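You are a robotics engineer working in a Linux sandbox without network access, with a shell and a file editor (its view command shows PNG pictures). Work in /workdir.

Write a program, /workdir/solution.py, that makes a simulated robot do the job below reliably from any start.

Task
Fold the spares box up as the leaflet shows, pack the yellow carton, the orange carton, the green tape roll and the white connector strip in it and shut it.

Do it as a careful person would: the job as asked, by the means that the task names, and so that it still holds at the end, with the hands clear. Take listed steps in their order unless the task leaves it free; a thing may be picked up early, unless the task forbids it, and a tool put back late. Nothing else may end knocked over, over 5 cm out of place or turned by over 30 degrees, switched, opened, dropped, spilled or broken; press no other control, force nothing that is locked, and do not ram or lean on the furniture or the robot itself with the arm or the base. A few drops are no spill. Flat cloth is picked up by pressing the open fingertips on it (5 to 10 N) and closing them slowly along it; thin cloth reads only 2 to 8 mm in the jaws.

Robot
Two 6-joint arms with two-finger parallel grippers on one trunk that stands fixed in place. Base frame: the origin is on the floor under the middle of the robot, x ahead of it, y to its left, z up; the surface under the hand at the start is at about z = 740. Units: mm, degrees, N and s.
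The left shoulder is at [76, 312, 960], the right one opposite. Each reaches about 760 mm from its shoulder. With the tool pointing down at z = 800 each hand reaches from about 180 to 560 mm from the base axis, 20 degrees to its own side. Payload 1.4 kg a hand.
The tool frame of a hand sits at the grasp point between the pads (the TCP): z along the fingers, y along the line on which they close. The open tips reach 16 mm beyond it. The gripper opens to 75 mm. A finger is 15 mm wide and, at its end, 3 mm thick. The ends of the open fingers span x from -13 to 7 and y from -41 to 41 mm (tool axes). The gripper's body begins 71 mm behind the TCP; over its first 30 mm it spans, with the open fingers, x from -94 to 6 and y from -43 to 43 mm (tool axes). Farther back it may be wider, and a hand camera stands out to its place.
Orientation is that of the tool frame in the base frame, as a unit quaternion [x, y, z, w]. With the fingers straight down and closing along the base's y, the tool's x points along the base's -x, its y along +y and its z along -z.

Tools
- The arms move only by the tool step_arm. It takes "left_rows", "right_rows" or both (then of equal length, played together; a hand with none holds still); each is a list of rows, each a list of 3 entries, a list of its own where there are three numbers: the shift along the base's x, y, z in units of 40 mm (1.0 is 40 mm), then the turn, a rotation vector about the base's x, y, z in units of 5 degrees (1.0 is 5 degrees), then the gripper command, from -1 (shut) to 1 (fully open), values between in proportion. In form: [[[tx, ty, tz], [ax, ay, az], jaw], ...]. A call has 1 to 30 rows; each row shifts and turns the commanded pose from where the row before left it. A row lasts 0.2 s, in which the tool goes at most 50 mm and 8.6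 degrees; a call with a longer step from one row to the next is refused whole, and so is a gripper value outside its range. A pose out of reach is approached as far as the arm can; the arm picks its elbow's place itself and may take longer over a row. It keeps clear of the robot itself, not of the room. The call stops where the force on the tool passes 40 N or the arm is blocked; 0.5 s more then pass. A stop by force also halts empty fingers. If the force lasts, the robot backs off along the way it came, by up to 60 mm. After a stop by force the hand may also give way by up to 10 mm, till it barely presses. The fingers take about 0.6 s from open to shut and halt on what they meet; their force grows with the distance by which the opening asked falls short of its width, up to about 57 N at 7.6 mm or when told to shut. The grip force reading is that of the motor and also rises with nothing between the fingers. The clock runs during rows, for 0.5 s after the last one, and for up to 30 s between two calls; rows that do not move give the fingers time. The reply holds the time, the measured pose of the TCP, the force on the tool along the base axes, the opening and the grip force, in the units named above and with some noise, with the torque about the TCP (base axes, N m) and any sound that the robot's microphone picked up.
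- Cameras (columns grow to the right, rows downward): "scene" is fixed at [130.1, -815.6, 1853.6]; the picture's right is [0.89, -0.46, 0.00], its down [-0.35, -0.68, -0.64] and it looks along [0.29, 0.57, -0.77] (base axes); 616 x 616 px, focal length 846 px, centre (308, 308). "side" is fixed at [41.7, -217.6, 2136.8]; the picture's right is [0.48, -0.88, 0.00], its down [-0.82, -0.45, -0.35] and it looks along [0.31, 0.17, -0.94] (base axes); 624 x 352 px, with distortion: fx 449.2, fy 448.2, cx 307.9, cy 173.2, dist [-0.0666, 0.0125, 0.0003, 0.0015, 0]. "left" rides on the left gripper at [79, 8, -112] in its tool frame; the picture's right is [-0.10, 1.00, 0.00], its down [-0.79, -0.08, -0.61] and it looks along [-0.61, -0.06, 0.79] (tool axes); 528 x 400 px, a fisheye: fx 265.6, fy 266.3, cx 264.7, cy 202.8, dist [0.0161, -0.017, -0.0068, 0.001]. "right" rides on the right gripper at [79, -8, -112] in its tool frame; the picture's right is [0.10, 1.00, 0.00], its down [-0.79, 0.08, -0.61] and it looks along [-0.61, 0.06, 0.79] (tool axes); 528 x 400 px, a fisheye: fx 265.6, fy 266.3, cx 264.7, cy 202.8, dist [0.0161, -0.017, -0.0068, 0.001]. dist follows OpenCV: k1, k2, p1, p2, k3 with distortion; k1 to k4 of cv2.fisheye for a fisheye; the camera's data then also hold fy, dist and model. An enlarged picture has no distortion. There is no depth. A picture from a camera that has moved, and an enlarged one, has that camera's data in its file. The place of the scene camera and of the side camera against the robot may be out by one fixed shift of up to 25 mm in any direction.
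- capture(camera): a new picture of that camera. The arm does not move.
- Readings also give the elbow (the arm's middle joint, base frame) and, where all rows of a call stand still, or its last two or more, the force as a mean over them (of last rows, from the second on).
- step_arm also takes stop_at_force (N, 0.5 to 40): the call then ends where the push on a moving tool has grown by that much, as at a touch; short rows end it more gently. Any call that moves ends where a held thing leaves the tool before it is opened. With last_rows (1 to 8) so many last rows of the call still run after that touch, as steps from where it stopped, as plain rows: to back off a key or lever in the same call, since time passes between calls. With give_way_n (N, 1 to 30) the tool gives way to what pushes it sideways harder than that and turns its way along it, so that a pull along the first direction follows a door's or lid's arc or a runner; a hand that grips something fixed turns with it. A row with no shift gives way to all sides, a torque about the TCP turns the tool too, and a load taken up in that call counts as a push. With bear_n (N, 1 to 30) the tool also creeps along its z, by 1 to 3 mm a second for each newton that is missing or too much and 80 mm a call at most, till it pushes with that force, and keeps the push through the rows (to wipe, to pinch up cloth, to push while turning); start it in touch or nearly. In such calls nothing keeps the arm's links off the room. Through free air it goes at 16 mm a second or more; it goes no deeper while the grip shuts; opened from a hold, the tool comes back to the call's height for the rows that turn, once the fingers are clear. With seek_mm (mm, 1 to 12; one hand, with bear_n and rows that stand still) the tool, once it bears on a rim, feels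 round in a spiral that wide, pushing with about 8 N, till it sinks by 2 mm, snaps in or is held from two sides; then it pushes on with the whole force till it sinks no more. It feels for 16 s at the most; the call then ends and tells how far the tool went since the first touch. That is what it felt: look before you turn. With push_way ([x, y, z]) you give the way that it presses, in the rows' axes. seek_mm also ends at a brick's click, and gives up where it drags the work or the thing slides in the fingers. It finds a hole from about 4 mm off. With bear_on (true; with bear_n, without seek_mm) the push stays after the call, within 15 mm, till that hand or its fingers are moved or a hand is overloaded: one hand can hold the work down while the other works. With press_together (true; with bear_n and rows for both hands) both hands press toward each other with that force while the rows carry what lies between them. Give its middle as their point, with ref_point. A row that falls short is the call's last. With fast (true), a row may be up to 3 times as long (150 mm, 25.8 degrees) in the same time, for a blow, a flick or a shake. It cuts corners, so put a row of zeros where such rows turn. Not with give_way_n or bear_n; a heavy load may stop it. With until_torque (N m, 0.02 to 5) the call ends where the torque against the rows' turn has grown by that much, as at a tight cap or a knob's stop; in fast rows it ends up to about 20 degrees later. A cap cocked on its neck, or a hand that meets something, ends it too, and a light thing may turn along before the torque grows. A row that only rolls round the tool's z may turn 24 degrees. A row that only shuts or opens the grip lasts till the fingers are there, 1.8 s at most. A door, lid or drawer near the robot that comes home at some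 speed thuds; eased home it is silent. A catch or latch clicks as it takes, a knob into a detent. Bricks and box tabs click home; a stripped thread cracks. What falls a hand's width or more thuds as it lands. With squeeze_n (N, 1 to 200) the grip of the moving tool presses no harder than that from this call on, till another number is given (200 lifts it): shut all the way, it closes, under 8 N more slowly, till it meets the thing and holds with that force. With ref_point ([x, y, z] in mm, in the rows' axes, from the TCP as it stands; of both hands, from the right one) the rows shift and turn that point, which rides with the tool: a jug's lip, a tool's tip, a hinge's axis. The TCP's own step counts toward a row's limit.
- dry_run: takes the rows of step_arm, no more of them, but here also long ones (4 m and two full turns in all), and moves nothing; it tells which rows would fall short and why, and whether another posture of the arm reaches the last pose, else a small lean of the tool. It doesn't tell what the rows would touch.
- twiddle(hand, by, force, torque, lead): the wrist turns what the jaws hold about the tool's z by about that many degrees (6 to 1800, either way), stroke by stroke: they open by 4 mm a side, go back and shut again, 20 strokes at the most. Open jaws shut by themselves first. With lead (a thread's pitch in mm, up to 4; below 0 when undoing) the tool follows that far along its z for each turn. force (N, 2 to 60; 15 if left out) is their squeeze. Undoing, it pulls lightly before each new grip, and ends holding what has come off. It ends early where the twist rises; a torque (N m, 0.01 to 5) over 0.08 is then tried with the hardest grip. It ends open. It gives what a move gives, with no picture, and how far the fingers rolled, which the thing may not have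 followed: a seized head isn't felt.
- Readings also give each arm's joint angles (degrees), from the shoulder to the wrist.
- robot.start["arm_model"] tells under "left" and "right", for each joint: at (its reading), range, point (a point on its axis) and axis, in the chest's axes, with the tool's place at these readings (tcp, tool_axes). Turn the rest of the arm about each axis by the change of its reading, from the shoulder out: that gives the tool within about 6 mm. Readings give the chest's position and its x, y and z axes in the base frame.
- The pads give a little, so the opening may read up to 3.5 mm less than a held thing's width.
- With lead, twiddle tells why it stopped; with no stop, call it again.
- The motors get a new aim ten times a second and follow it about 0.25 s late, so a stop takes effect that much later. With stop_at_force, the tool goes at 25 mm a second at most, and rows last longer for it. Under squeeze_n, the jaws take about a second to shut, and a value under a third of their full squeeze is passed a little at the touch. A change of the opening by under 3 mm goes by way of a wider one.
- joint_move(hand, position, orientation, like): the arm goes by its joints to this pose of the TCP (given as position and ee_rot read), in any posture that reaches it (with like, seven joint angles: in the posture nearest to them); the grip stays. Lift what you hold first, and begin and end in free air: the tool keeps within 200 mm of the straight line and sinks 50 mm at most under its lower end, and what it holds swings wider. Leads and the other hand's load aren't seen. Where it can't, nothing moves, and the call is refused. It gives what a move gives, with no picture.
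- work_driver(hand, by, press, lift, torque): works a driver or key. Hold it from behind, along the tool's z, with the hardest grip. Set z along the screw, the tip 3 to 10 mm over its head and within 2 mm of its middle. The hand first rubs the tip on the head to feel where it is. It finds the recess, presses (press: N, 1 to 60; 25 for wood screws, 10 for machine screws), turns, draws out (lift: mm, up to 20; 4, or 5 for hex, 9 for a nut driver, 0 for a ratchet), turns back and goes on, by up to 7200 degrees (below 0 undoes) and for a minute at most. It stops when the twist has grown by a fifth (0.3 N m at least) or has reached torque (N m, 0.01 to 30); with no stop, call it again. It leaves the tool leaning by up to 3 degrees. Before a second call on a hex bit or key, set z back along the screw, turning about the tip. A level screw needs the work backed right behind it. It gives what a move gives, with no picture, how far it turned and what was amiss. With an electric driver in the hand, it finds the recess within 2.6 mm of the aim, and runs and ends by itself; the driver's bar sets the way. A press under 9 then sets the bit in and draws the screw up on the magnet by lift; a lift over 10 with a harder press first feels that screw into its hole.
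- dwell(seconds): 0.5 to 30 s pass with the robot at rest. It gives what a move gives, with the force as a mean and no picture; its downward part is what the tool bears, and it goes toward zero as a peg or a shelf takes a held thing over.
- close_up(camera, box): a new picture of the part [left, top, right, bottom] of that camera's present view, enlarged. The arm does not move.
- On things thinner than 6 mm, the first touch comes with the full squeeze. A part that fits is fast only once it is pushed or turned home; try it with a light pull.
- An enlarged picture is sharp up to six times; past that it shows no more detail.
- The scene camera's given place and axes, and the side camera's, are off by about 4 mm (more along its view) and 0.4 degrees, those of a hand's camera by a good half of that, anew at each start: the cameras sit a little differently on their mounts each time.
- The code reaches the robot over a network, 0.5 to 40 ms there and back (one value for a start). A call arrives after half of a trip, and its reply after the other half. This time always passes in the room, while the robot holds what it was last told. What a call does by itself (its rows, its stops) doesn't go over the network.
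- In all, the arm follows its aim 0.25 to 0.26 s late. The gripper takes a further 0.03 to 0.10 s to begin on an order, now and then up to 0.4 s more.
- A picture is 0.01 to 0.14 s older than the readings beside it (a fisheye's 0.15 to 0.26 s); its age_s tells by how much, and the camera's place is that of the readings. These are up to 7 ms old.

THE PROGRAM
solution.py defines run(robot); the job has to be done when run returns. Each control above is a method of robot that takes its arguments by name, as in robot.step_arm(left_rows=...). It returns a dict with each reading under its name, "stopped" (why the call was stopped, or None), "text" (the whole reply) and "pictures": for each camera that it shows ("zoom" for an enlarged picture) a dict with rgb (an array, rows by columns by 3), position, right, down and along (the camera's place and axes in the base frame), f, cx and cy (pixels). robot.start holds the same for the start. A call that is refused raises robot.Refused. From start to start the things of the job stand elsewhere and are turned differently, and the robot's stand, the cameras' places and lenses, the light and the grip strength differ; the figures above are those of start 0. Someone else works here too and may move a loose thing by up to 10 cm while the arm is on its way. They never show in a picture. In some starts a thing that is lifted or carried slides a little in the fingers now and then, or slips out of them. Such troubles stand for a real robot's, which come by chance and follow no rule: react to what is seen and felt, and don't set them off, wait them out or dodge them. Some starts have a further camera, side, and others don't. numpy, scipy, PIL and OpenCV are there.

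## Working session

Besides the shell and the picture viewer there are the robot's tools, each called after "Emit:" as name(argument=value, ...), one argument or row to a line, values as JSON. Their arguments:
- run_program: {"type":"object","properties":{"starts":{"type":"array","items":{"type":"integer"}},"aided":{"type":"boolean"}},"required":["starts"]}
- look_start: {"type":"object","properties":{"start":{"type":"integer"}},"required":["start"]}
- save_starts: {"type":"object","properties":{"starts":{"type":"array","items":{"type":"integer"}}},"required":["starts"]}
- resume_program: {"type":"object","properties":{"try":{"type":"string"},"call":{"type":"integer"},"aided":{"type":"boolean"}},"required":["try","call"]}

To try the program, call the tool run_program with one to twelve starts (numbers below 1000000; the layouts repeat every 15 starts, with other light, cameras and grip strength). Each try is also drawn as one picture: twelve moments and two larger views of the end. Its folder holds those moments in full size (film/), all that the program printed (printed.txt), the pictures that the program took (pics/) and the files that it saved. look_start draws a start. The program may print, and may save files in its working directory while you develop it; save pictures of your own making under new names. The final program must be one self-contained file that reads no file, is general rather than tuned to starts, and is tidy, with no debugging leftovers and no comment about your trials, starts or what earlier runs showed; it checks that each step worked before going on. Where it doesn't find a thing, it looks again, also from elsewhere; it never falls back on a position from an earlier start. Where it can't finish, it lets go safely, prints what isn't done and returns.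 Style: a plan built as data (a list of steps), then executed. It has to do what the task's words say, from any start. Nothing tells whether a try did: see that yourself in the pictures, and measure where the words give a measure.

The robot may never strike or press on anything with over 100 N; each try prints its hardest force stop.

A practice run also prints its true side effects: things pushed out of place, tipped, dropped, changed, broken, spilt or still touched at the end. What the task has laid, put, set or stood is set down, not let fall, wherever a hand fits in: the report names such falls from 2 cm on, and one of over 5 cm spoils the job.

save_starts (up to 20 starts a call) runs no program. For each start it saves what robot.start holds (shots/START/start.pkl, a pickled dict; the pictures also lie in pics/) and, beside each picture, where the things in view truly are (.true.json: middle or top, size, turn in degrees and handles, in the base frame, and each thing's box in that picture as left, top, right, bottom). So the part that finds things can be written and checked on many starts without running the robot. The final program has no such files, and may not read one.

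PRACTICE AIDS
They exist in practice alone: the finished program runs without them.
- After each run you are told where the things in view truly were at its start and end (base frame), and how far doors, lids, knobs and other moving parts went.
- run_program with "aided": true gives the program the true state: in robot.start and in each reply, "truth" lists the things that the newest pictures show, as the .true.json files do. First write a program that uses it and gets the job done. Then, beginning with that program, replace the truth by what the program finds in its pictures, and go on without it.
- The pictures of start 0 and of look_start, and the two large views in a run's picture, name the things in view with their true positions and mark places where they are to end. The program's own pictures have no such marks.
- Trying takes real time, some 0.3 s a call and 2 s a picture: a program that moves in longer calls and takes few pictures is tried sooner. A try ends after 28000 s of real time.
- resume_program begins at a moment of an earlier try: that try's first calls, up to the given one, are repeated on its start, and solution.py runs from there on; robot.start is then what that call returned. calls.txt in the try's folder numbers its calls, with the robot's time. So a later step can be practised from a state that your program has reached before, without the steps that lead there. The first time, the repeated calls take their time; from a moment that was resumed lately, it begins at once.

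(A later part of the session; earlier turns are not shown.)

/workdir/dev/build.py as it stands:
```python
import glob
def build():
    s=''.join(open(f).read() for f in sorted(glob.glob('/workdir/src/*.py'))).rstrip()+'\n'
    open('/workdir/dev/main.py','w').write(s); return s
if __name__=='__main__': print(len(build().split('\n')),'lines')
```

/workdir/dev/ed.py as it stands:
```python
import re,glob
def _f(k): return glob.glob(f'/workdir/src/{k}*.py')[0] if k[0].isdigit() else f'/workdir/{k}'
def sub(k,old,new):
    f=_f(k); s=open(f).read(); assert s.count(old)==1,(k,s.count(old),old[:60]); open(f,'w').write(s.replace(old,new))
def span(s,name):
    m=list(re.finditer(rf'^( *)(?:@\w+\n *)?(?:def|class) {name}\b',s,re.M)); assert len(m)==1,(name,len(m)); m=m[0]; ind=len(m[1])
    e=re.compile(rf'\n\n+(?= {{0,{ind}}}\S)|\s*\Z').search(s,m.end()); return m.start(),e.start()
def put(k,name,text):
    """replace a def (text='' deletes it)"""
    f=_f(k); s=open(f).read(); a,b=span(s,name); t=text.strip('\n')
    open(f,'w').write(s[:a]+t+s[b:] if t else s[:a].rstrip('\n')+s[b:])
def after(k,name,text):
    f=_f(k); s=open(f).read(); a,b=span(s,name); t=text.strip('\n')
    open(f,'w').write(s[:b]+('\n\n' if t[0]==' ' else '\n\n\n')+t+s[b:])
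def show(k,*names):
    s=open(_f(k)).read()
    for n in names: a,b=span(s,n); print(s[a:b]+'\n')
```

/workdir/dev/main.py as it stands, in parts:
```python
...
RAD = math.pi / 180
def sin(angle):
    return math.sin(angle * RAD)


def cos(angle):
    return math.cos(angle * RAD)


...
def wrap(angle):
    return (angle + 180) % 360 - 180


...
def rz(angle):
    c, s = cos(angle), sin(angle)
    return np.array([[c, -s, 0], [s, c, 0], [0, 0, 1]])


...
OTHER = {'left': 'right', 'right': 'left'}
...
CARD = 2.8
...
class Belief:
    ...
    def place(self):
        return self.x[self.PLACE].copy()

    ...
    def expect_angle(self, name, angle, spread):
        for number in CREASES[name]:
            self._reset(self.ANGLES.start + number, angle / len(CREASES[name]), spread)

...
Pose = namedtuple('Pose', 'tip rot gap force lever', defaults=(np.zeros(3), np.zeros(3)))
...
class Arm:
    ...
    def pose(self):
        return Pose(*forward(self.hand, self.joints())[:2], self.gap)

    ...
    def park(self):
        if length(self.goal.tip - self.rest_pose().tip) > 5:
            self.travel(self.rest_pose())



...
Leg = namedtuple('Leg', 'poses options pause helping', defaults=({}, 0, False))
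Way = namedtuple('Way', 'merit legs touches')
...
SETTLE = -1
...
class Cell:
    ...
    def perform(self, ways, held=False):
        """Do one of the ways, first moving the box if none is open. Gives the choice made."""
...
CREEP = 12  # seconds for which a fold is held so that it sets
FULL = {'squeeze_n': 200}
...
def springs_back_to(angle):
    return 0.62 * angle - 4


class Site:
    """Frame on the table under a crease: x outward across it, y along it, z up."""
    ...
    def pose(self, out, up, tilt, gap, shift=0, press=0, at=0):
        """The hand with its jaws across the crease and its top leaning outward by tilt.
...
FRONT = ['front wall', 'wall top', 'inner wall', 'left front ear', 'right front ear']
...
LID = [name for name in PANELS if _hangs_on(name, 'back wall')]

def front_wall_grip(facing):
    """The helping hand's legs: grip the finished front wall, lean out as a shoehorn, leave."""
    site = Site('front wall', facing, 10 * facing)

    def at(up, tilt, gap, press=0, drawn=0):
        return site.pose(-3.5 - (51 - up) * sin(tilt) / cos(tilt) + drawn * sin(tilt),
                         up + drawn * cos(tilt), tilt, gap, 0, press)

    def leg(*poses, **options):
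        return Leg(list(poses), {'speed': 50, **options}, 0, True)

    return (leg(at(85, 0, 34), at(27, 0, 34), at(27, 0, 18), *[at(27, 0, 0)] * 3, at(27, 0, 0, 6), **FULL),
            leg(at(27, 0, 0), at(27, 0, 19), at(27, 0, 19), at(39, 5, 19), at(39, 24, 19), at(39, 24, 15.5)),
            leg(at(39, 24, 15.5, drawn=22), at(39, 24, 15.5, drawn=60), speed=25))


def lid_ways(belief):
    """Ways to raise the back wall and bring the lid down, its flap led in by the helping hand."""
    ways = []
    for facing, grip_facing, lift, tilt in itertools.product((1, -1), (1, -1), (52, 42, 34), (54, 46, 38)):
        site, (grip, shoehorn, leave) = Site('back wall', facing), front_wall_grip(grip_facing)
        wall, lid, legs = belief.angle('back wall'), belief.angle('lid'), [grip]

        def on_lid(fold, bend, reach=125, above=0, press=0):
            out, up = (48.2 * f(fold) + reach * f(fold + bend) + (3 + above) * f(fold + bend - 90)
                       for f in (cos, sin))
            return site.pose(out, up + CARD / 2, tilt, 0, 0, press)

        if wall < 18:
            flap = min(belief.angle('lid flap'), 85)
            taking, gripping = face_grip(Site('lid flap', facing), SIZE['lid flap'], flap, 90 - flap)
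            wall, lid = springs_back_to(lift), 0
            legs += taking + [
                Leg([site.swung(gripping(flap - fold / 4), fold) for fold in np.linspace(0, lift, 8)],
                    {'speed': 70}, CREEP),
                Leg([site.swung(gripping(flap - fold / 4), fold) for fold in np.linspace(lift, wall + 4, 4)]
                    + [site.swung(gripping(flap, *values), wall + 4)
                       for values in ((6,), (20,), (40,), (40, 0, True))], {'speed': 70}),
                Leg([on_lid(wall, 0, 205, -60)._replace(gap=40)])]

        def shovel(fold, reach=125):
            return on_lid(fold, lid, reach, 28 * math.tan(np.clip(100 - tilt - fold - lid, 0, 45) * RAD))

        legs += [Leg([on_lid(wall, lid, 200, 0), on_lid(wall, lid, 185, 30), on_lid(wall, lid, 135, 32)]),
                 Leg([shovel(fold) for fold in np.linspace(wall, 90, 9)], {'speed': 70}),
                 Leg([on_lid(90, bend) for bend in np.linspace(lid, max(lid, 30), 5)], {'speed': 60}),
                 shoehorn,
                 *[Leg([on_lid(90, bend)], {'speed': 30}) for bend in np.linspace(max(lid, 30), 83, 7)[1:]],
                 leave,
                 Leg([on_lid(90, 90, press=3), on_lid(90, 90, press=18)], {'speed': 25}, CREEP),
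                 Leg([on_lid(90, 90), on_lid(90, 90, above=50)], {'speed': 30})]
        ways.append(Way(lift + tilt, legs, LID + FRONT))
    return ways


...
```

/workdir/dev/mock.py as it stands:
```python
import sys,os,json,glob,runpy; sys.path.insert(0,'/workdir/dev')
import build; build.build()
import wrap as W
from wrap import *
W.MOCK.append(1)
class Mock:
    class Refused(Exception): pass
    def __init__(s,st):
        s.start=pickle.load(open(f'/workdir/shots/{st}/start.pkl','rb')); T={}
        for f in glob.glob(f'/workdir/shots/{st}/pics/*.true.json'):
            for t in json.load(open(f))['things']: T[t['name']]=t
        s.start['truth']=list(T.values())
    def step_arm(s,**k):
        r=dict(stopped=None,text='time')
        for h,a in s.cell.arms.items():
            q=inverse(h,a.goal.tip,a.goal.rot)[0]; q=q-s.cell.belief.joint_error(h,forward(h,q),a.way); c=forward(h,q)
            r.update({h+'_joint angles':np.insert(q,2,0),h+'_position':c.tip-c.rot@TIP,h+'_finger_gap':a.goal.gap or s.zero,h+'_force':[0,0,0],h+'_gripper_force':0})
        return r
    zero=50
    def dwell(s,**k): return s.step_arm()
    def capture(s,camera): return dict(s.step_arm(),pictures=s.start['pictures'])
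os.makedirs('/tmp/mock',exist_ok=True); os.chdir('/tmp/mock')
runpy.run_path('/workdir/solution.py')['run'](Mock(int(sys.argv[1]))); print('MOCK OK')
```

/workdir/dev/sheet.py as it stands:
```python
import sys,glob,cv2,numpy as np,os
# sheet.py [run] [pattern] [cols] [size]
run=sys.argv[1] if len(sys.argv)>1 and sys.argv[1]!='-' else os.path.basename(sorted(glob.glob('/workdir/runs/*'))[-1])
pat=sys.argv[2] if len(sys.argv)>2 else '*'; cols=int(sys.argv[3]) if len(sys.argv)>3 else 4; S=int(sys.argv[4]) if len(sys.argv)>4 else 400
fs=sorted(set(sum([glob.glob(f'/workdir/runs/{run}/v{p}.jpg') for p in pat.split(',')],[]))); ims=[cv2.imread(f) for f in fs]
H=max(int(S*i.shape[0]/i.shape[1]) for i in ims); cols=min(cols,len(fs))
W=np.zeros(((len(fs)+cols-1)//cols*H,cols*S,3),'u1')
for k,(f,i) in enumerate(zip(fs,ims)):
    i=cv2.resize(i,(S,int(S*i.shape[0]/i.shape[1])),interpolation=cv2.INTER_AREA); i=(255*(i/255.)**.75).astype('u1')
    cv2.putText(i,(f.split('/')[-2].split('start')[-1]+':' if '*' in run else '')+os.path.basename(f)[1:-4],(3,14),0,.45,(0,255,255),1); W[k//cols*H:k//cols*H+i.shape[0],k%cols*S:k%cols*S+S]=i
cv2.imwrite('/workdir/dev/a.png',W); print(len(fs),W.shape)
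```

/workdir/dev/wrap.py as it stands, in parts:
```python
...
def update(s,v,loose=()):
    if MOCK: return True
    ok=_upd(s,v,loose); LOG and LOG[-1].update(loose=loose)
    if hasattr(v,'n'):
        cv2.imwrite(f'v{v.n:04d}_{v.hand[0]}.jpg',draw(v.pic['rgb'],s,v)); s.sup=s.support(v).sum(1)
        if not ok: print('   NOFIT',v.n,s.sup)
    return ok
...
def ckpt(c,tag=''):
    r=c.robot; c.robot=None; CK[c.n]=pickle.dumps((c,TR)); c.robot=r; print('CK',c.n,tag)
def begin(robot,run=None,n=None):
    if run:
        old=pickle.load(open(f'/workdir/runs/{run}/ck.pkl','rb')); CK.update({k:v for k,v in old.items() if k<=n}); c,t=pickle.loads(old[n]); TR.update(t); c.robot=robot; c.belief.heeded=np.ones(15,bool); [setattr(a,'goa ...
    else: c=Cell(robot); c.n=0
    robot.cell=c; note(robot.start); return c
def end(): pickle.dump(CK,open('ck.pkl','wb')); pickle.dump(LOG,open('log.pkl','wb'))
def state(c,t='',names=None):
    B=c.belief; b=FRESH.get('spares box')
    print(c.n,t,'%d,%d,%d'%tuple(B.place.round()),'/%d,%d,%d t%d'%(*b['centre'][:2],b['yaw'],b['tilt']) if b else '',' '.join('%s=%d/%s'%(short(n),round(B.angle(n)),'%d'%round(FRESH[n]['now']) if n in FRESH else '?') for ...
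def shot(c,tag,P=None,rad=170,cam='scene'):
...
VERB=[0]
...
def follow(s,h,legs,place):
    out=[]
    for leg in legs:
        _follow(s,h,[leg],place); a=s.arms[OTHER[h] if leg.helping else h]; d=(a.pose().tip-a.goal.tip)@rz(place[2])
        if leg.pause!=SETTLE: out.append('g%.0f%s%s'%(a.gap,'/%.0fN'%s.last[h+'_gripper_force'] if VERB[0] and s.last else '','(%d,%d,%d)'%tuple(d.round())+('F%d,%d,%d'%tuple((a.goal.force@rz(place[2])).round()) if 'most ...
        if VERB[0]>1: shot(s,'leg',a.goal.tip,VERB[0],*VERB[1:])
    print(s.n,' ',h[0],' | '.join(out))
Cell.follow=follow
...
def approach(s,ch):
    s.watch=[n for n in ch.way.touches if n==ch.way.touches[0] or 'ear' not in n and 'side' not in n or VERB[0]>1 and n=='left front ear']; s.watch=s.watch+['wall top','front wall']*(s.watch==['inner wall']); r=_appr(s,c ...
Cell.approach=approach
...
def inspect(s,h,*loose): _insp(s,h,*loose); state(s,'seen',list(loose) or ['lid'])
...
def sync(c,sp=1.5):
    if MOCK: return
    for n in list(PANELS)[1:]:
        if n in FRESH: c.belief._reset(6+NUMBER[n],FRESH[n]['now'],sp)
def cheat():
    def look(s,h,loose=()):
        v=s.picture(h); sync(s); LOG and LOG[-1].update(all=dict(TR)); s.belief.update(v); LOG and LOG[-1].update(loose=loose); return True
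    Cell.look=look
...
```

View /workdir/dev/a.png

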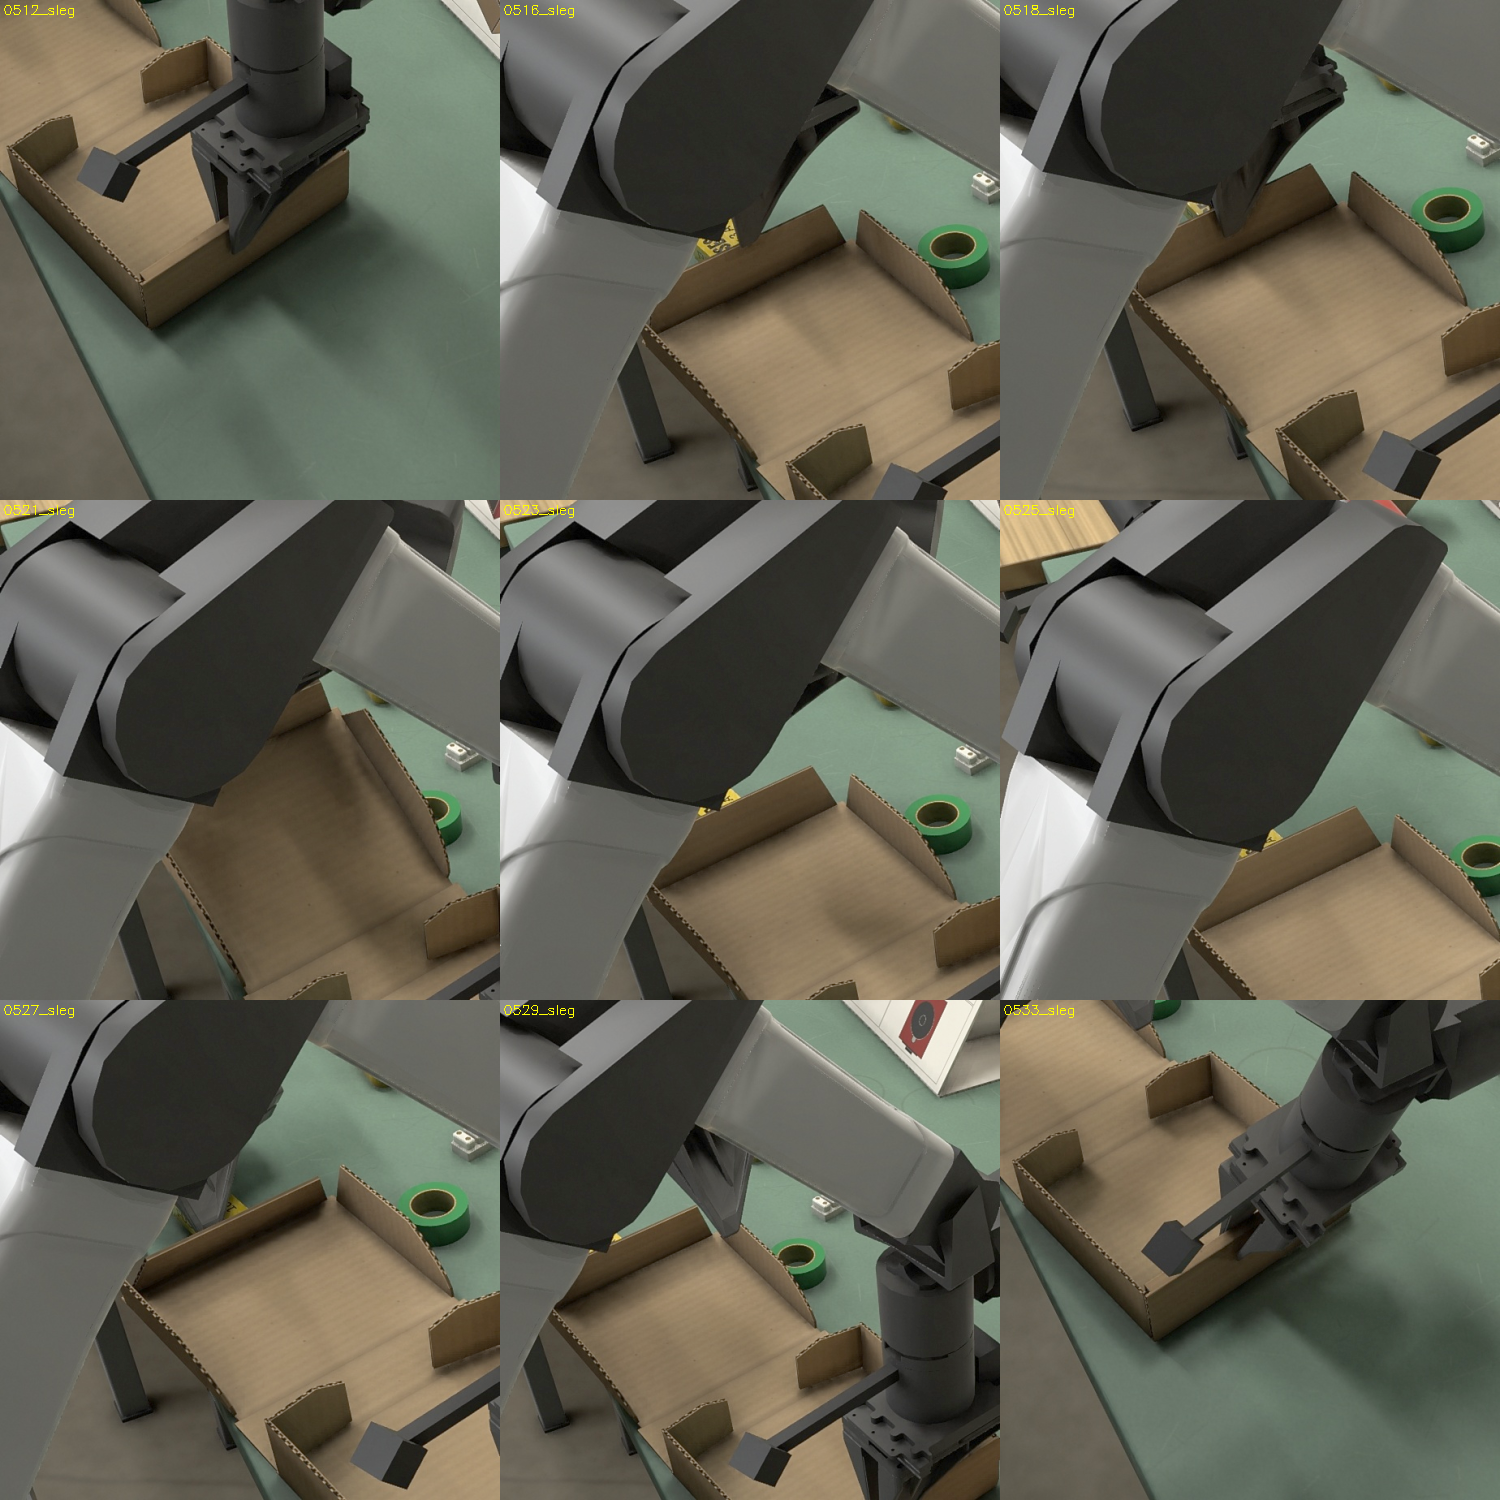

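```bash
cd /workdir/dev && cat > /tmp/e.py <<'EOF'
from ed import *
put('70','front_wall_grip','''
def back_wall_ways(belief):
    """Ways to swing the lid up by a wing, which turns between the pads, so that the back wall sets."""
    start, ways = belief.angle('back wall') + 0.6 * belief.angle('lid'), []
    for (name, facing), grip_facing, (lift, lean) in itertools.product(
            (('left lid wing', -1), ('right lid wing', 1)), (1, -1), ((86, 30), (78, 20), (68, 8))):
        angle, hinge = min(belief.angle(name), 90), Site('back wall', 1)
        wing, front = Site(name, facing, -10 * facing), Site('front wall', grip_facing, 10 * grip_facing)

        def at(fold, gap, radius=17, pull=0):
            flat = wing.pose(radius * cos(angle), radius * sin(angle) + CARD / 2, 90 - angle, gap)
            swung, rot = hinge.swung(flat, fold), hinge.swung(flat, fold * lean / lift).rot
            return Pose(swung.tip + 11 * (rot - swung.rot)[:, 2], rot, gap,
                        pull * np.array([0, cos(fold), sin(fold)]))

        def helper(*values):
            return Leg([front.pose(-3.5, up, 0, gap, 0, press) for up, gap, press in values],
                       {'speed': 60, **FULL}, 0, True)

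        rest = springs_back_to(lift) - 12
        ways.append(Way(lift, [
            helper((85, 34, 0), (27, 34, 0), (27, 18, 0), *[(27, 0, 0)] * 3, (27, 0, 6)),
            Leg([at(start, 36, radius) for radius in (75, 56)], {}, SETTLE),
            Leg([at(start, gap) for gap in (36, 20, 10, 0, 0, 0, 0, 0, 0)], {'speed': 60, 'squeeze_n': 8}),
            Leg([at(fold, 0, pull=2) for fold in np.linspace(start, lift, 10)], {'speed': 60}, CREEP),
            Leg([at(fold, 0) for fold in np.linspace(lift, rest, 6)]
                + [at(rest, gap) for gap in (6, 20, 36)] + [at(rest, 36, 75)], {'speed': 70, **FULL}),
            helper((27, 0, 0), (27, 18, 0), (27, 34, 0), (85, 34, 0))], LID + FRONT))
    return ways
''')
put('70','lid_ways','''
def lid_ways(belief):
    """Ways to push the lid over from behind while the helping hand stops the box and tucks the flap."""
    wall, lid, ways = belief.angle('back wall'), belief.angle('lid'), []
    for facing, stop_facing, tilt in itertools.product((1, -1), (1, -1), (56, 48, 40)):
        hinge, front = Site('back wall', facing), Site('front wall', stop_facing)

        def at(fold, bend, reach, above=0, press=0):
            above += (153 - reach) * math.tan(np.clip(98 - tilt - fold - bend, 0, 50) * RAD)
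            out, up = (48.2 * f(fold) + reach * f(fold + bend) + (4 + above) * f(fold + bend - 90)
                       for f in (cos, sin))
            return hinge.pose(out, max(up + CARD / 2, 6), tilt, 0, 0, press)

        def helper(*values, speed=50, pause=0):
            return Leg([front.pose(out, up, 40, 0, 0, press) for out, up, press in values],
                       {'speed': speed}, pause, True)

        under = at(wall, lid, 125, 10)
        outside = under._replace(tip=under.tip + (0, 50, 0))
        ways.append(Way(tilt, [
            helper((30, 70, 0), (18, 30, 0), (4, 28, 0), pause=SETTLE),
            Leg([outside._replace(tip=outside.tip + (0, 0, 80)), outside, under], {'speed': 80}),
            Leg([at(*values) for values in np.linspace((wall, lid, 125), (70, 12, 110), 7)], {'speed': 70}),
            Leg([at(*values) for values in np.linspace((70, 12, 110), (84, 10, 26), 4)], {'speed': 70}),
            *[Leg([at(91, bend, 26 + bend / 10)], {'speed': 20}) for bend in (15, 30, 45, 60)],
            Leg([at(91, 76, 36, press=3)], {'speed': 20}),
            helper((14, 30, 0), (16, 66, 0)),
            helper((-12, 66, 0), speed=15),
            Leg([at(91, 86, 38, press=5)], {'speed': 20}),
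            helper((10, 70, 0), (10, 105, 0), (-30, 105, 0)),
            helper((-30, 54, 0), (-30, 52, 15), speed=25, pause=CREEP),
            helper((-30, 54, 0), (-30, 110, 0)),
            Leg([at(91, 88, 38), at(91, 88, 38, 60)], {'speed': 30})], LID + FRONT))
    return ways
''')
sub('dev/wrap.py',"""        if leg.pause!=SETTLE: out""","""        if VERB[0]>1 and not MOCK:
            seen={}
            for cam in VERB[1:] or ['scene']: shot(s,cam[:2],np.r_[place[:2],790]+rz(place[2])[:,1]*40,VERB[0],cam); seen.update(FRESH)
            FRESH.update(seen)
        if leg.pause!=SETTLE: out""")
sub('dev/wrap.py',"""        if VERB[0]>1: shot(s,'leg',a.goal.tip,VERB[0],*VERB[1:])
""","")
sub('dev/wrap.py',"""s.watch=s.watch+""","""s.watch=LID if 'lid' in s.watch else s.watch; s.watch=s.watch+""")
EOF
python3 /tmp/e.py 2>&1 || PYTHONPATH=/workdir/dev python3 /tmp/e.py
cd /workdir && cat > solution.py <<'EOF'
import sys
sys.path.insert(0,'/workdir/dev')
from wrap import *
def run(robot):
  c=begin(robot,'074_start14',566); B=c.belief; cheat()
  try:
    B.expect_angle('back wall',5,2); B.expect_angle('lid',-3,2)
    c.arms['right'].park(); c.inspect('left','lid'); state(c); ckpt(c)
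    VERB[:]=[190,'side','scene']
    h=c.perform(back_wall_ways(B)).hand
    B.expect_angle('back wall',30,5); B.expect_angle('lid',-5,5); sync(B); c.arms[OTHER[h]].park(); c.inspect(h,'lid'); state(c); ckpt(c)
    c.perform(lid_ways(B)); print(c.clicks); state(c); ckpt(c)
  finally: end()
EOF
python3 dev/mock.py 14
```

```text
Traceback (most recent call last):
  File "/tmp/e.py", line 1, in <module>
    from ed import *
ModuleNotFoundError: No module named 'ed'
569 seen 393,-112,13 /443,-263,-14 t0 l=-3/? [ 3. 27.]
569  393,-112,13 /443,-263,-14 t0 fw=90/0 wt=75/? iw=179/? bw=5/0 lf=91/? rs=89/? rfe=90/? rbe=79/? rlw=90/? ls=89/0 lfe=90/0 lbe=82/0 llw=81/? [ 3. 27.]
CK 569 
581   l g50/0N(0,0,0) bw-0 | g50/0N(0,0,0) bw-0 | g50/0N(0,0,0) bw-0 | g36/0N(0,0,0) bw-0 | g34/0N(0,0,0) bw-0
584 seen 393,-112,13 /443,-263,-14 t0 l=-5/? [ 3. 27.]
584  393,-112,13 /443,-263,-14 t0 fw=90/0 wt=75/? iw=179/? bw=30/0 l=-5/? lf=91/? rs=89/? rfe=90/? rbe=79/? rlw=90/? ls=89/0 lfe=90/0 lbe=82/0 llw=81/? [ 3. 27.]
CK 584 
610   l g50/0N(0,0,0) bw-0 | g50/0N(0,0,0) bw-0 | g50/0N(0,0,0) bw-0 | g50/0N(0,0,0) bw-0 | g50/0N(0,0,0) bw-0 | g50/0N(0,0,0) bw-0 | g50/0N(0,0,0) bw-0 | g50/0N(0,0,0) bw-0 | g50/0N(0,0,0) bw-0 | g50/0N(0,0,0) bw-0 | g50/0N(0,0,0) bw-0 | g50/0N(0,0,0) bw-0 | g50/0N(0,0,0) bw-0 | g50/0N(0,0,0) bw-0 | g50/0N(0,0,0) bw-0
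1
610  393,-112,13 /443,-263,-14 t0 fw=90/0 wt=75/? iw=179/? bw=30/0 l=-5/? lf=91/? rs=89/? rfe=90/? rbe=79/? rlw=90/? ls=89/0 lfe=90/0 lbe=82/0 llw=81/? [ 3. 27.]
CK 610 
MOCK OK
```

Emit:
resume_program(
  try="074_start14",
  call=566,
  aided=true,
)

```text
start 14: the program crashed; ended at 1265 s after 29 calls; force stops 1, the hardest at 40 N; side effects: none; picture: runs/075_start14/film.png
truly, at the start (base frame, mm): spares box middle [443.0, -263.0, 741.0], turned -14.0 degrees; yellow carton middle [357.0, 113.0, 749.0], turned 131.0 degrees; spares box inside top [443.0, -261.0, 743.0], turned -14.0 degrees; orange carton middle [723.0, 91.0, 749.0], turned -16.0 degrees; green tape roll middle [465.0, 114.0, 749.0], turned 155.0 degrees; white connector strip middle [542.0, 188.0, 748.0], turned -163.0 degrees; brass thumb nut middle [355.0, 515.0, 747.0], turned -90.0 degrees; spares box left side middle [335.0, -236.0, 741.0], turned to 0.0 degrees (shut 90.0, open 0.0); rusty burr middle [355.0, 425.0, 755.0], turned -90.0 degrees; ring burr middle [355.0, 590.0, 752.0], turned -90.0 degrees; coffee grinder middle [495.0, 515.0, 808.0], turned -90.0 degrees; spares box left back ear middle [361.0, -134.0, 741.0], turned to 0.0 degrees (shut 90.0, open 0.0); spares box back wall middle [468.0, -160.0, 741.0], turned to -0.0 degrees (shut 90.0, open 0.0); spares box left front ear middle [309.0, -341.0, 741.0], turned to -0.0 degrees (shut 90.0, open 0.0); spares box front wall middle [417.0, -366.0, 741.0], turned to -0.0 degrees (shut 90.0, open 0.0); new burr middle [400.0, 355.0, 755.0], turned -90.0 degrees
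truly, at the end (base frame, mm): spares box middle [386.0, -110.0, 741.0], turned 16.0 degrees; yellow carton middle [330.0, 197.0, 749.0], turned 102.0 degrees; spares box inside top [386.0, -108.0, 743.0], turned 16.0 degrees; orange carton middle [723.0, 91.0, 749.0], turned -16.0 degrees; green tape roll middle [466.0, 116.0, 749.0], turned 152.0 degrees; white connector strip middle [542.0, 188.0, 748.0], turned -163.0 degrees; spares box wall top middle [407.0, -185.0, 791.0], turned to 72.7 degrees (shut 90.0, open 0.0); spares box left lid wing middle [252.0, 54.0, 803.0], turned to 81.2 degrees (shut 90.0, open 0.0); spares box inner wall middle [406.0, -182.0, 768.0], turned to 106.1 degrees (shut 90.0, open 0.0); spares box front wall middle [408.0, -188.0, 766.0], turned to 89.7 degrees (shut 90.0, open 0.0); spares box left front ear middle [352.0, -201.0, 766.0], turned to 89.6 degrees (shut 90.0, open 0.0); spares box lid middle [332.0, 81.0, 785.0], turned to 4.1 degrees (shut 90.0, open 0.0); spares box left back ear middle [306.0, -48.0, 766.0], turned to 83.5 degrees (shut 90.0, open 0.0); spares box left side middle [303.0, -133.0, 766.0], turned to 89.0 degrees (shut 90.0, open 0.0); spares box lid flap middle [315.0, 142.0, 832.0], turned to 90.5 degrees (shut 90.0, open 0.0); spares box right side middle [470.0, -86.0, 766.0], turned to 88.6 degrees (shut 90.0, open 0.0)
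truly, parts that move: spares box left side turns from 90 (shut) to 0 (open) degrees: 0 at the start, 0 to 89.7 on the way, 89 at the end; spares box left back ear turns from 90 (shut) to 0 (open) degrees: 0 at the start, 0 to 86.3 on the way, 83.5 at the end; spares box back wall turns from 90 (shut) to 0 (open) degrees: -0 at the start, -0.6 to 50.7 on the way, 17.9 at the end; spares box left front ear turns from 90 (shut) to 0 (open) degrees: -0 at the start, -0 to 90 on the way, 89.6 at the end; spares box front wall turns from 90 (shut) to 0 (open) degrees: -0 at the start, -0 to 90.5 on the way, 89.7 at the end; spares box lid turns from 90 (shut) to 0 (open) degrees: -0.2 at the start, -2.8 to 13.9 on the way, 4.1 at the end; spares box left lid wing turns from 90 (shut) to 0 (open) degrees: 0.3 at the start, 0.3 to 136.4 on the way, 81.2 at the end; spares box lid flap turns from 90 (shut) to 0 (open) degrees: 0.5 at the start, 0.5 to 151.8 on the way, 90.5 at the end
569 seen 389,-110,12 /390,-110,13 t0 l=-2/-2 [122. 162.]
569  389,-110,12 /390,-110,13 t0 fw=90/? wt=75/? iw=179/? bw=4/4 lf=90/90 rs=88/89 rfe=90/? rbe=79/79 rlw=90/90 ls=89/89 lfe=90/90 lbe=82/82 llw=81/81 [122. 162.]
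CK 569 
595   l g8(-3,0,-2) bw4 l-2 lf90 llw81 | g3(-4,5,-9) bw4 l-2 lf90 llw80 | g4(-8,32,-1) bw51 l5 lf90 llw82 | g36(-6,3,-7) bw18 l4 lf90 llw81 | g33(-1,0,-2) bw18 l4 lf90 llw81
Traceback (most recent call last):
  File "solution.py", line 11, in run
    B.expect_angle('back wall',30,5); B.expect_angle('lid',-5,5); sync(B); c.arms[OTHER[h]].park(); c.inspect(h,'lid'); state(c); ckpt(c)
                                                                  ~~~~^^^
  File "/workdir/dev/wrap.py", line 99, in sync
    if n in FRESH: c.belief._reset(6+NUMBER[n],FRESH[n]['now'],sp)
                   ^^^^^^^^
AttributeError: 'Belief' object has no attribute 'belief'
```

```bash
cd /workdir && python3 dev/sheet.py - '*_s*' 4 400
```

```text
12 (1200, 1600, 3)
```

View /workdir/dev/a.png

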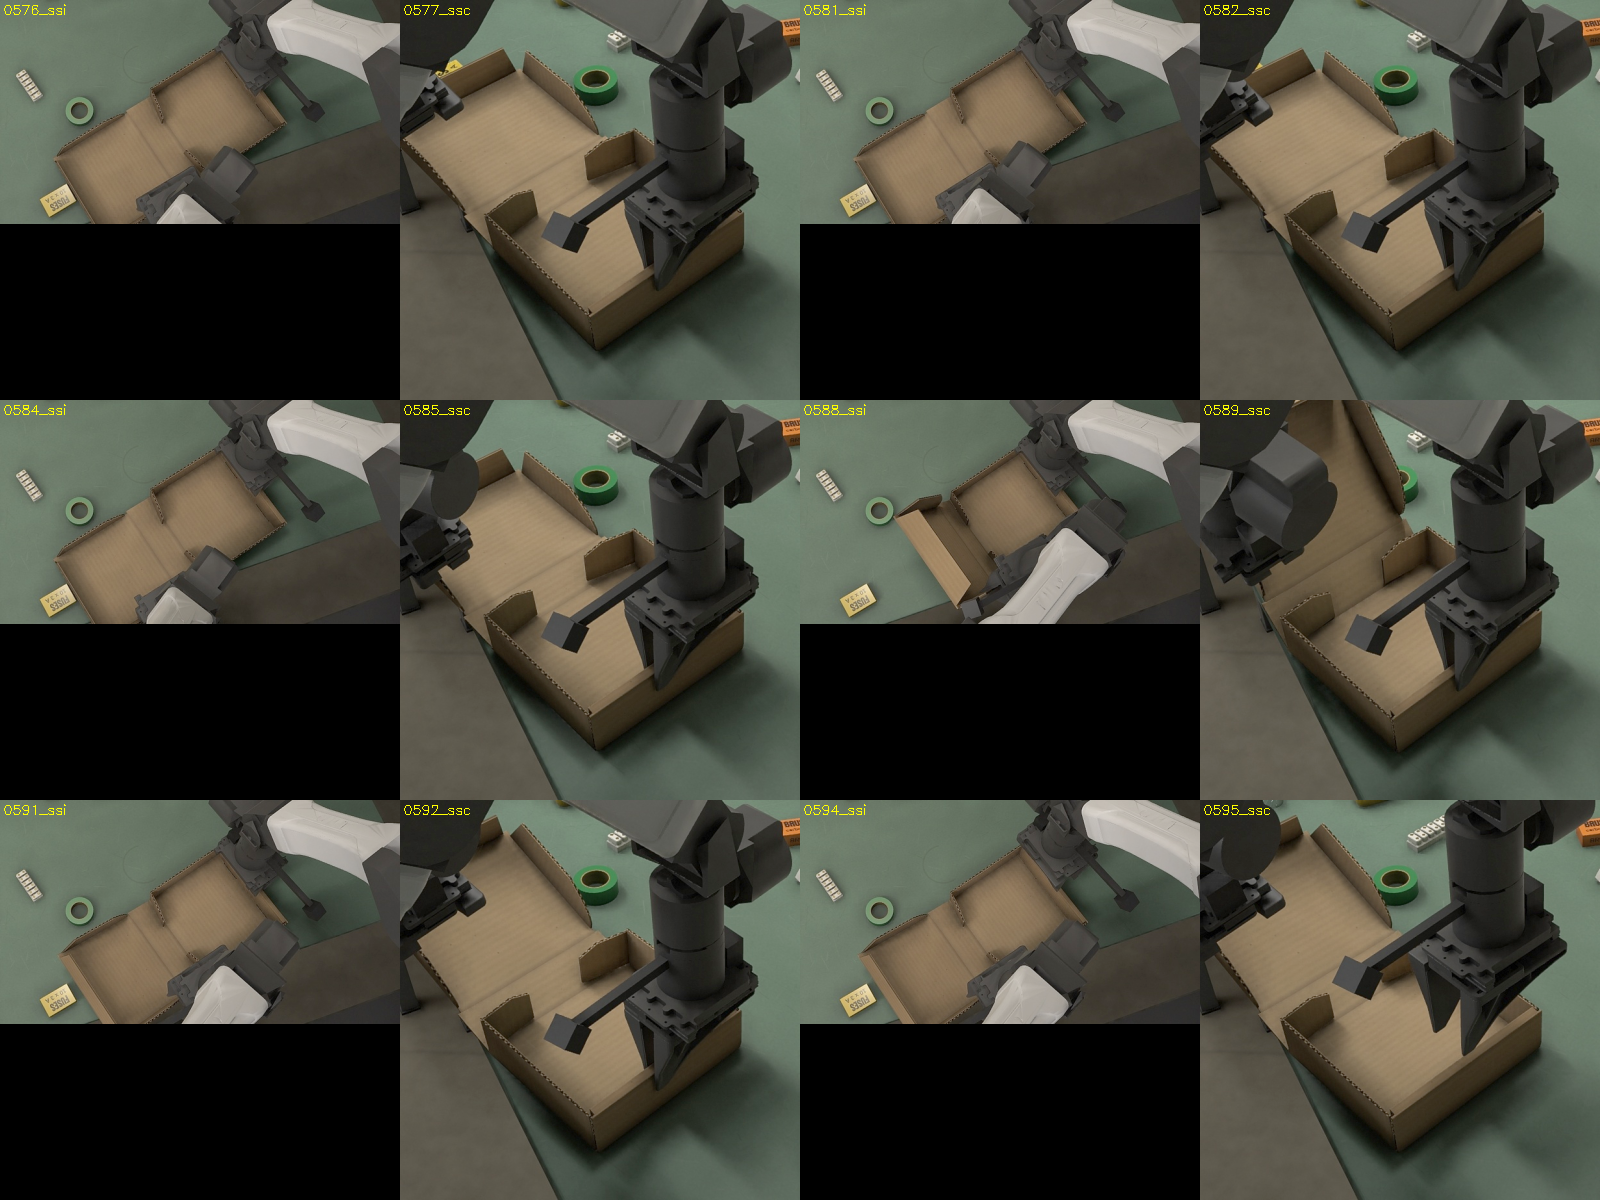

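```bash
cd /workdir && sed -i 's/sync(B)/sync(c)/' solution.py && export PYTHONPATH=/workdir/dev && python3 - <<'EOF'
from ed import *
sub('70',"""np.linspace(start, lift, 10)], {'speed': 60}, CREEP)""","""np.linspace(start, lift, 10)], {'most': 8}, CREEP)""")
sub('dev/wrap.py',"""'/%.0fN'%s.last[h+'_gripper_force'] if VERB[0] and s.last else ''""","""'/%.0fN'%gf if VERB[0] else ''""")
sub('dev/wrap.py',"""d=(a.pose().tip-a.goal.tip)@rz(place[2])""","""d=(a.pose().tip-a.goal.tip)@rz(place[2]); gf=s.last[a.hand+'_gripper_force'] if s.last else 0""")
EOF
python3 dev/mock.py 14 | tail -1
```

```text
Traceback (most recent call last):
  File "/workdir/dev/mock.py", line 3, in <module>
    import wrap as W
  File "/workdir/dev/wrap.py", line 3, in <module>
    import main
  File "/workdir/dev/main.py", line 12, in <module>
    import cv2
ModuleNotFoundError: No module named 'cv2'
```

Emit:
resume_program(
  try="074_start14",
  call=566,
  aided=true,
)

```text
start 14: the program ran to its end; ended at 1345 s after 105 calls; force stops 0; side effects: sb box lid is still touched; picture: runs/076_start14/film.png
truly, at the start (base frame, mm): spares box middle [443.0, -263.0, 741.0], turned -14.0 degrees; yellow carton middle [357.0, 113.0, 749.0], turned 131.0 degrees; spares box inside top [443.0, -261.0, 743.0], turned -14.0 degrees; orange carton middle [723.0, 91.0, 749.0], turned -16.0 degrees; green tape roll middle [465.0, 114.0, 749.0], turned 155.0 degrees; white connector strip middle [542.0, 188.0, 748.0], turned -163.0 degrees; brass thumb nut middle [355.0, 515.0, 747.0], turned -90.0 degrees; spares box left side middle [335.0, -236.0, 741.0], turned to 0.0 degrees (shut 90.0, open 0.0); rusty burr middle [355.0, 425.0, 755.0], turned -90.0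 degrees; ring burr middle [355.0, 590.0, 752.0], turned -90.0 degrees; coffee grinder middle [495.0, 515.0, 808.0], turned -90.0 degrees; spares box left back ear middle [361.0, -134.0, 741.0], turned to 0.0 degrees (shut 90.0, open 0.0); spares box back wall middle [468.0, -160.0, 741.0], turned to -0.0 degrees (shut 90.0, open 0.0); spares box left front ear middle [309.0, -341.0, 741.0], turned to -0.0 degrees (shut 90.0, open 0.0); spares box front wall middle [417.0, -366.0, 741.0], turned to -0.0 degrees (shut 90.0, open 0.0); new burr middle [400.0, 355.0, 755.0], turned -90.0 degrees
truly, at the end (base frame, mm): spares box middle [416.0, -209.0, 741.0], turned 14.0 degrees; yellow carton middle [331.0, 195.0, 749.0], turned 103.0 degrees; spares box inside top [416.0, -207.0, 743.0], turned 14.0 degrees; orange carton middle [723.0, 91.0, 749.0], turned -16.0 degrees; green tape roll middle [466.0, 116.0, 749.0], turned 152.0 degrees; white connector strip middle [542.0, 188.0, 748.0], turned -163.0 degrees; spares box lid middle [381.0, -71.0, 849.0], turned to 19.2 degrees (shut 90.0, open 0.0); spares box lid flap middle [377.0, -58.0, 931.0], turned to 73.9 degrees (shut 90.0, open 0.0); spares box right lid wing middle [464.0, -66.0, 858.0], turned to 89.8 degrees (shut 90.0, open 0.0); spares box left lid wing middle [301.0, -108.0, 858.0], turned to 78.0 degrees (shut 90.0, open 0.0); spares box back wall middle [392.0, -114.0, 760.0], turned to 48.6 degrees (shut 90.0, open 0.0); spares box left back ear middle [338.0, -146.0, 766.0], turned to 85.5 degrees (shut 90.0, open 0.0); spares box right back ear middle [454.0, -116.0, 766.0], turned to 85.5 degrees (shut 90.0, open 0.0); spares box left side middle [332.0, -231.0, 766.0], turned to 88.5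 degrees (shut 90.0, open 0.0); spares box right side middle [500.0, -187.0, 766.0], turned to 88.4 degrees (shut 90.0, open 0.0); spares box wall top middle [435.0, -285.0, 791.0], turned to 73.1 degrees (shut 90.0, open 0.0)
truly, parts that move: spares box left side turns from 90 (shut) to 0 (open) degrees: 0 at the start, 0 to 89.3 on the way, 88.5 at the end; spares box left back ear turns from 90 (shut) to 0 (open) degrees: 0 at the start, 0 to 93.1 on the way, 85.5 at the end; spares box back wall turns from 90 (shut) to 0 (open) degrees: -0 at the start, -0 to 90.7 on the way, 48.6 at the end; spares box left front ear turns from 90 (shut) to 0 (open) degrees: -0 at the start, -0 to 89.8 on the way, 89.6 at the end; spares box front wall turns from 90 (shut) to 0 (open) degrees: -0 at the start, -0 to 90.5 on the way, 89.7 at the end; spares box wall top turns from 90 (shut) to 0 (open) degrees: 75.3 at the start, 73.1 to 76 on the way, 73.1 at the end; spares box inner wall turns from 90 (shut) to 0 (open) degrees: 103.6 at the start, 103.6 to 106 on the way, 105.6 at the end; spares box right side turns from 90 (shut) to 0 (open) degrees: 88.6 at the start, 88.2 to 88.6 on the way, 88.4 at the end
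569 seen 389,-110,12 /390,-110,13 t0 l=-2/-2 [119. 160.]
569  389,-110,12 /390,-110,13 t0 fw=90/? wt=75/? iw=179/? bw=4/4 lf=90/90 rs=89/89 rfe=90/? rbe=79/79 rlw=90/90 ls=89/89 lfe=90/90 lbe=82/82 llw=81/81 [119. 160.]
CK 569 
606   l g9/60N(-3,-2,-1) bw4 l-2 lf90 llw81 | g3/10N(-3,5,-8) bw4 l-2 lf90 llw80 | g6/8N(-2,3,5)F2,-5,4 bw64 l-2 lf90 llw78 | g36/0N(-7,2,-7) bw20 l9 lf90 llw81 | g34/0N(0,-3,-1) bw20 l9 lf90 llw81
610 seen 389,-113,16 /388,-115,16 t0 l=10/9 [123. 174.]
610  389,-113,16 /388,-115,16 t0 fw=90/? wt=73/73 iw=179/? bw=21/20 l=10/9 lf=91/90 rs=89/89 rfe=90/? rbe=80/80 rlw=90/90 ls=88/89 lfe=90/? lbe=84/84 llw=81/81 [123. 174.]
CK 610 
   NOFIT 615 [ 49. 114.]
671   l g0/44N(-6,0,-2) l9 lf90 rlw90 llw81 | g0/44N(-3,1,-2) bw49 l21 lf90 rlw90 llw81 | g0/45N(0,-2,4) bw73 l31 rlw90 llw81 | g0/44N(2,-2,5) bw81 l30 rlw90 llw81 | g0/44N(2,-3,5) bw88 l28 rlw90 llw81 | g0/44N(0,0,4) bw90 l33 rlw90 llw80 | g0/45N(1,0,6) bw91 l41 rlw90 llw80 | g0/44N(3,2,11) bw91 l42 rlw90 llw79 | g0/46N(-2,-4,-6) bw91 l42 lf90 rlw90 | g0/46N(-3,0,-3) bw90 l42 lf90 rlw90 | g0/44N(4,-7,11) bw90 l42 lf90 rlw90 | g0/47N(-3,-4,-4) bw90 l39 lf106 rlw90 llw78 | g0/46N(-3,-13,-35) bw91 l42 | g0/46N(0,0,-3) bw48 l20 rlw90 llw78 | g0/44N(6,-1,-4) bw49 l19 lf74 rlw90 llw78
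1
671  389,-112,15 /416,-209,14 t0 fw=90/? wt=73/73 iw=179/? bw=20/49 l=9/19 lf=90/74 rs=89/88 rfe=90/? rbe=80/86 rlw=90/90 ls=89/88 lfe=90/? lbe=84/86 llw=81/78 [ 49. 114.]
CK 671
```

```bash
cd /workdir && python3 dev/sheet.py - '06[2-7]*_ssc,0619_ssc' 5 380
```

```text
16 (1520, 1900, 3)
```

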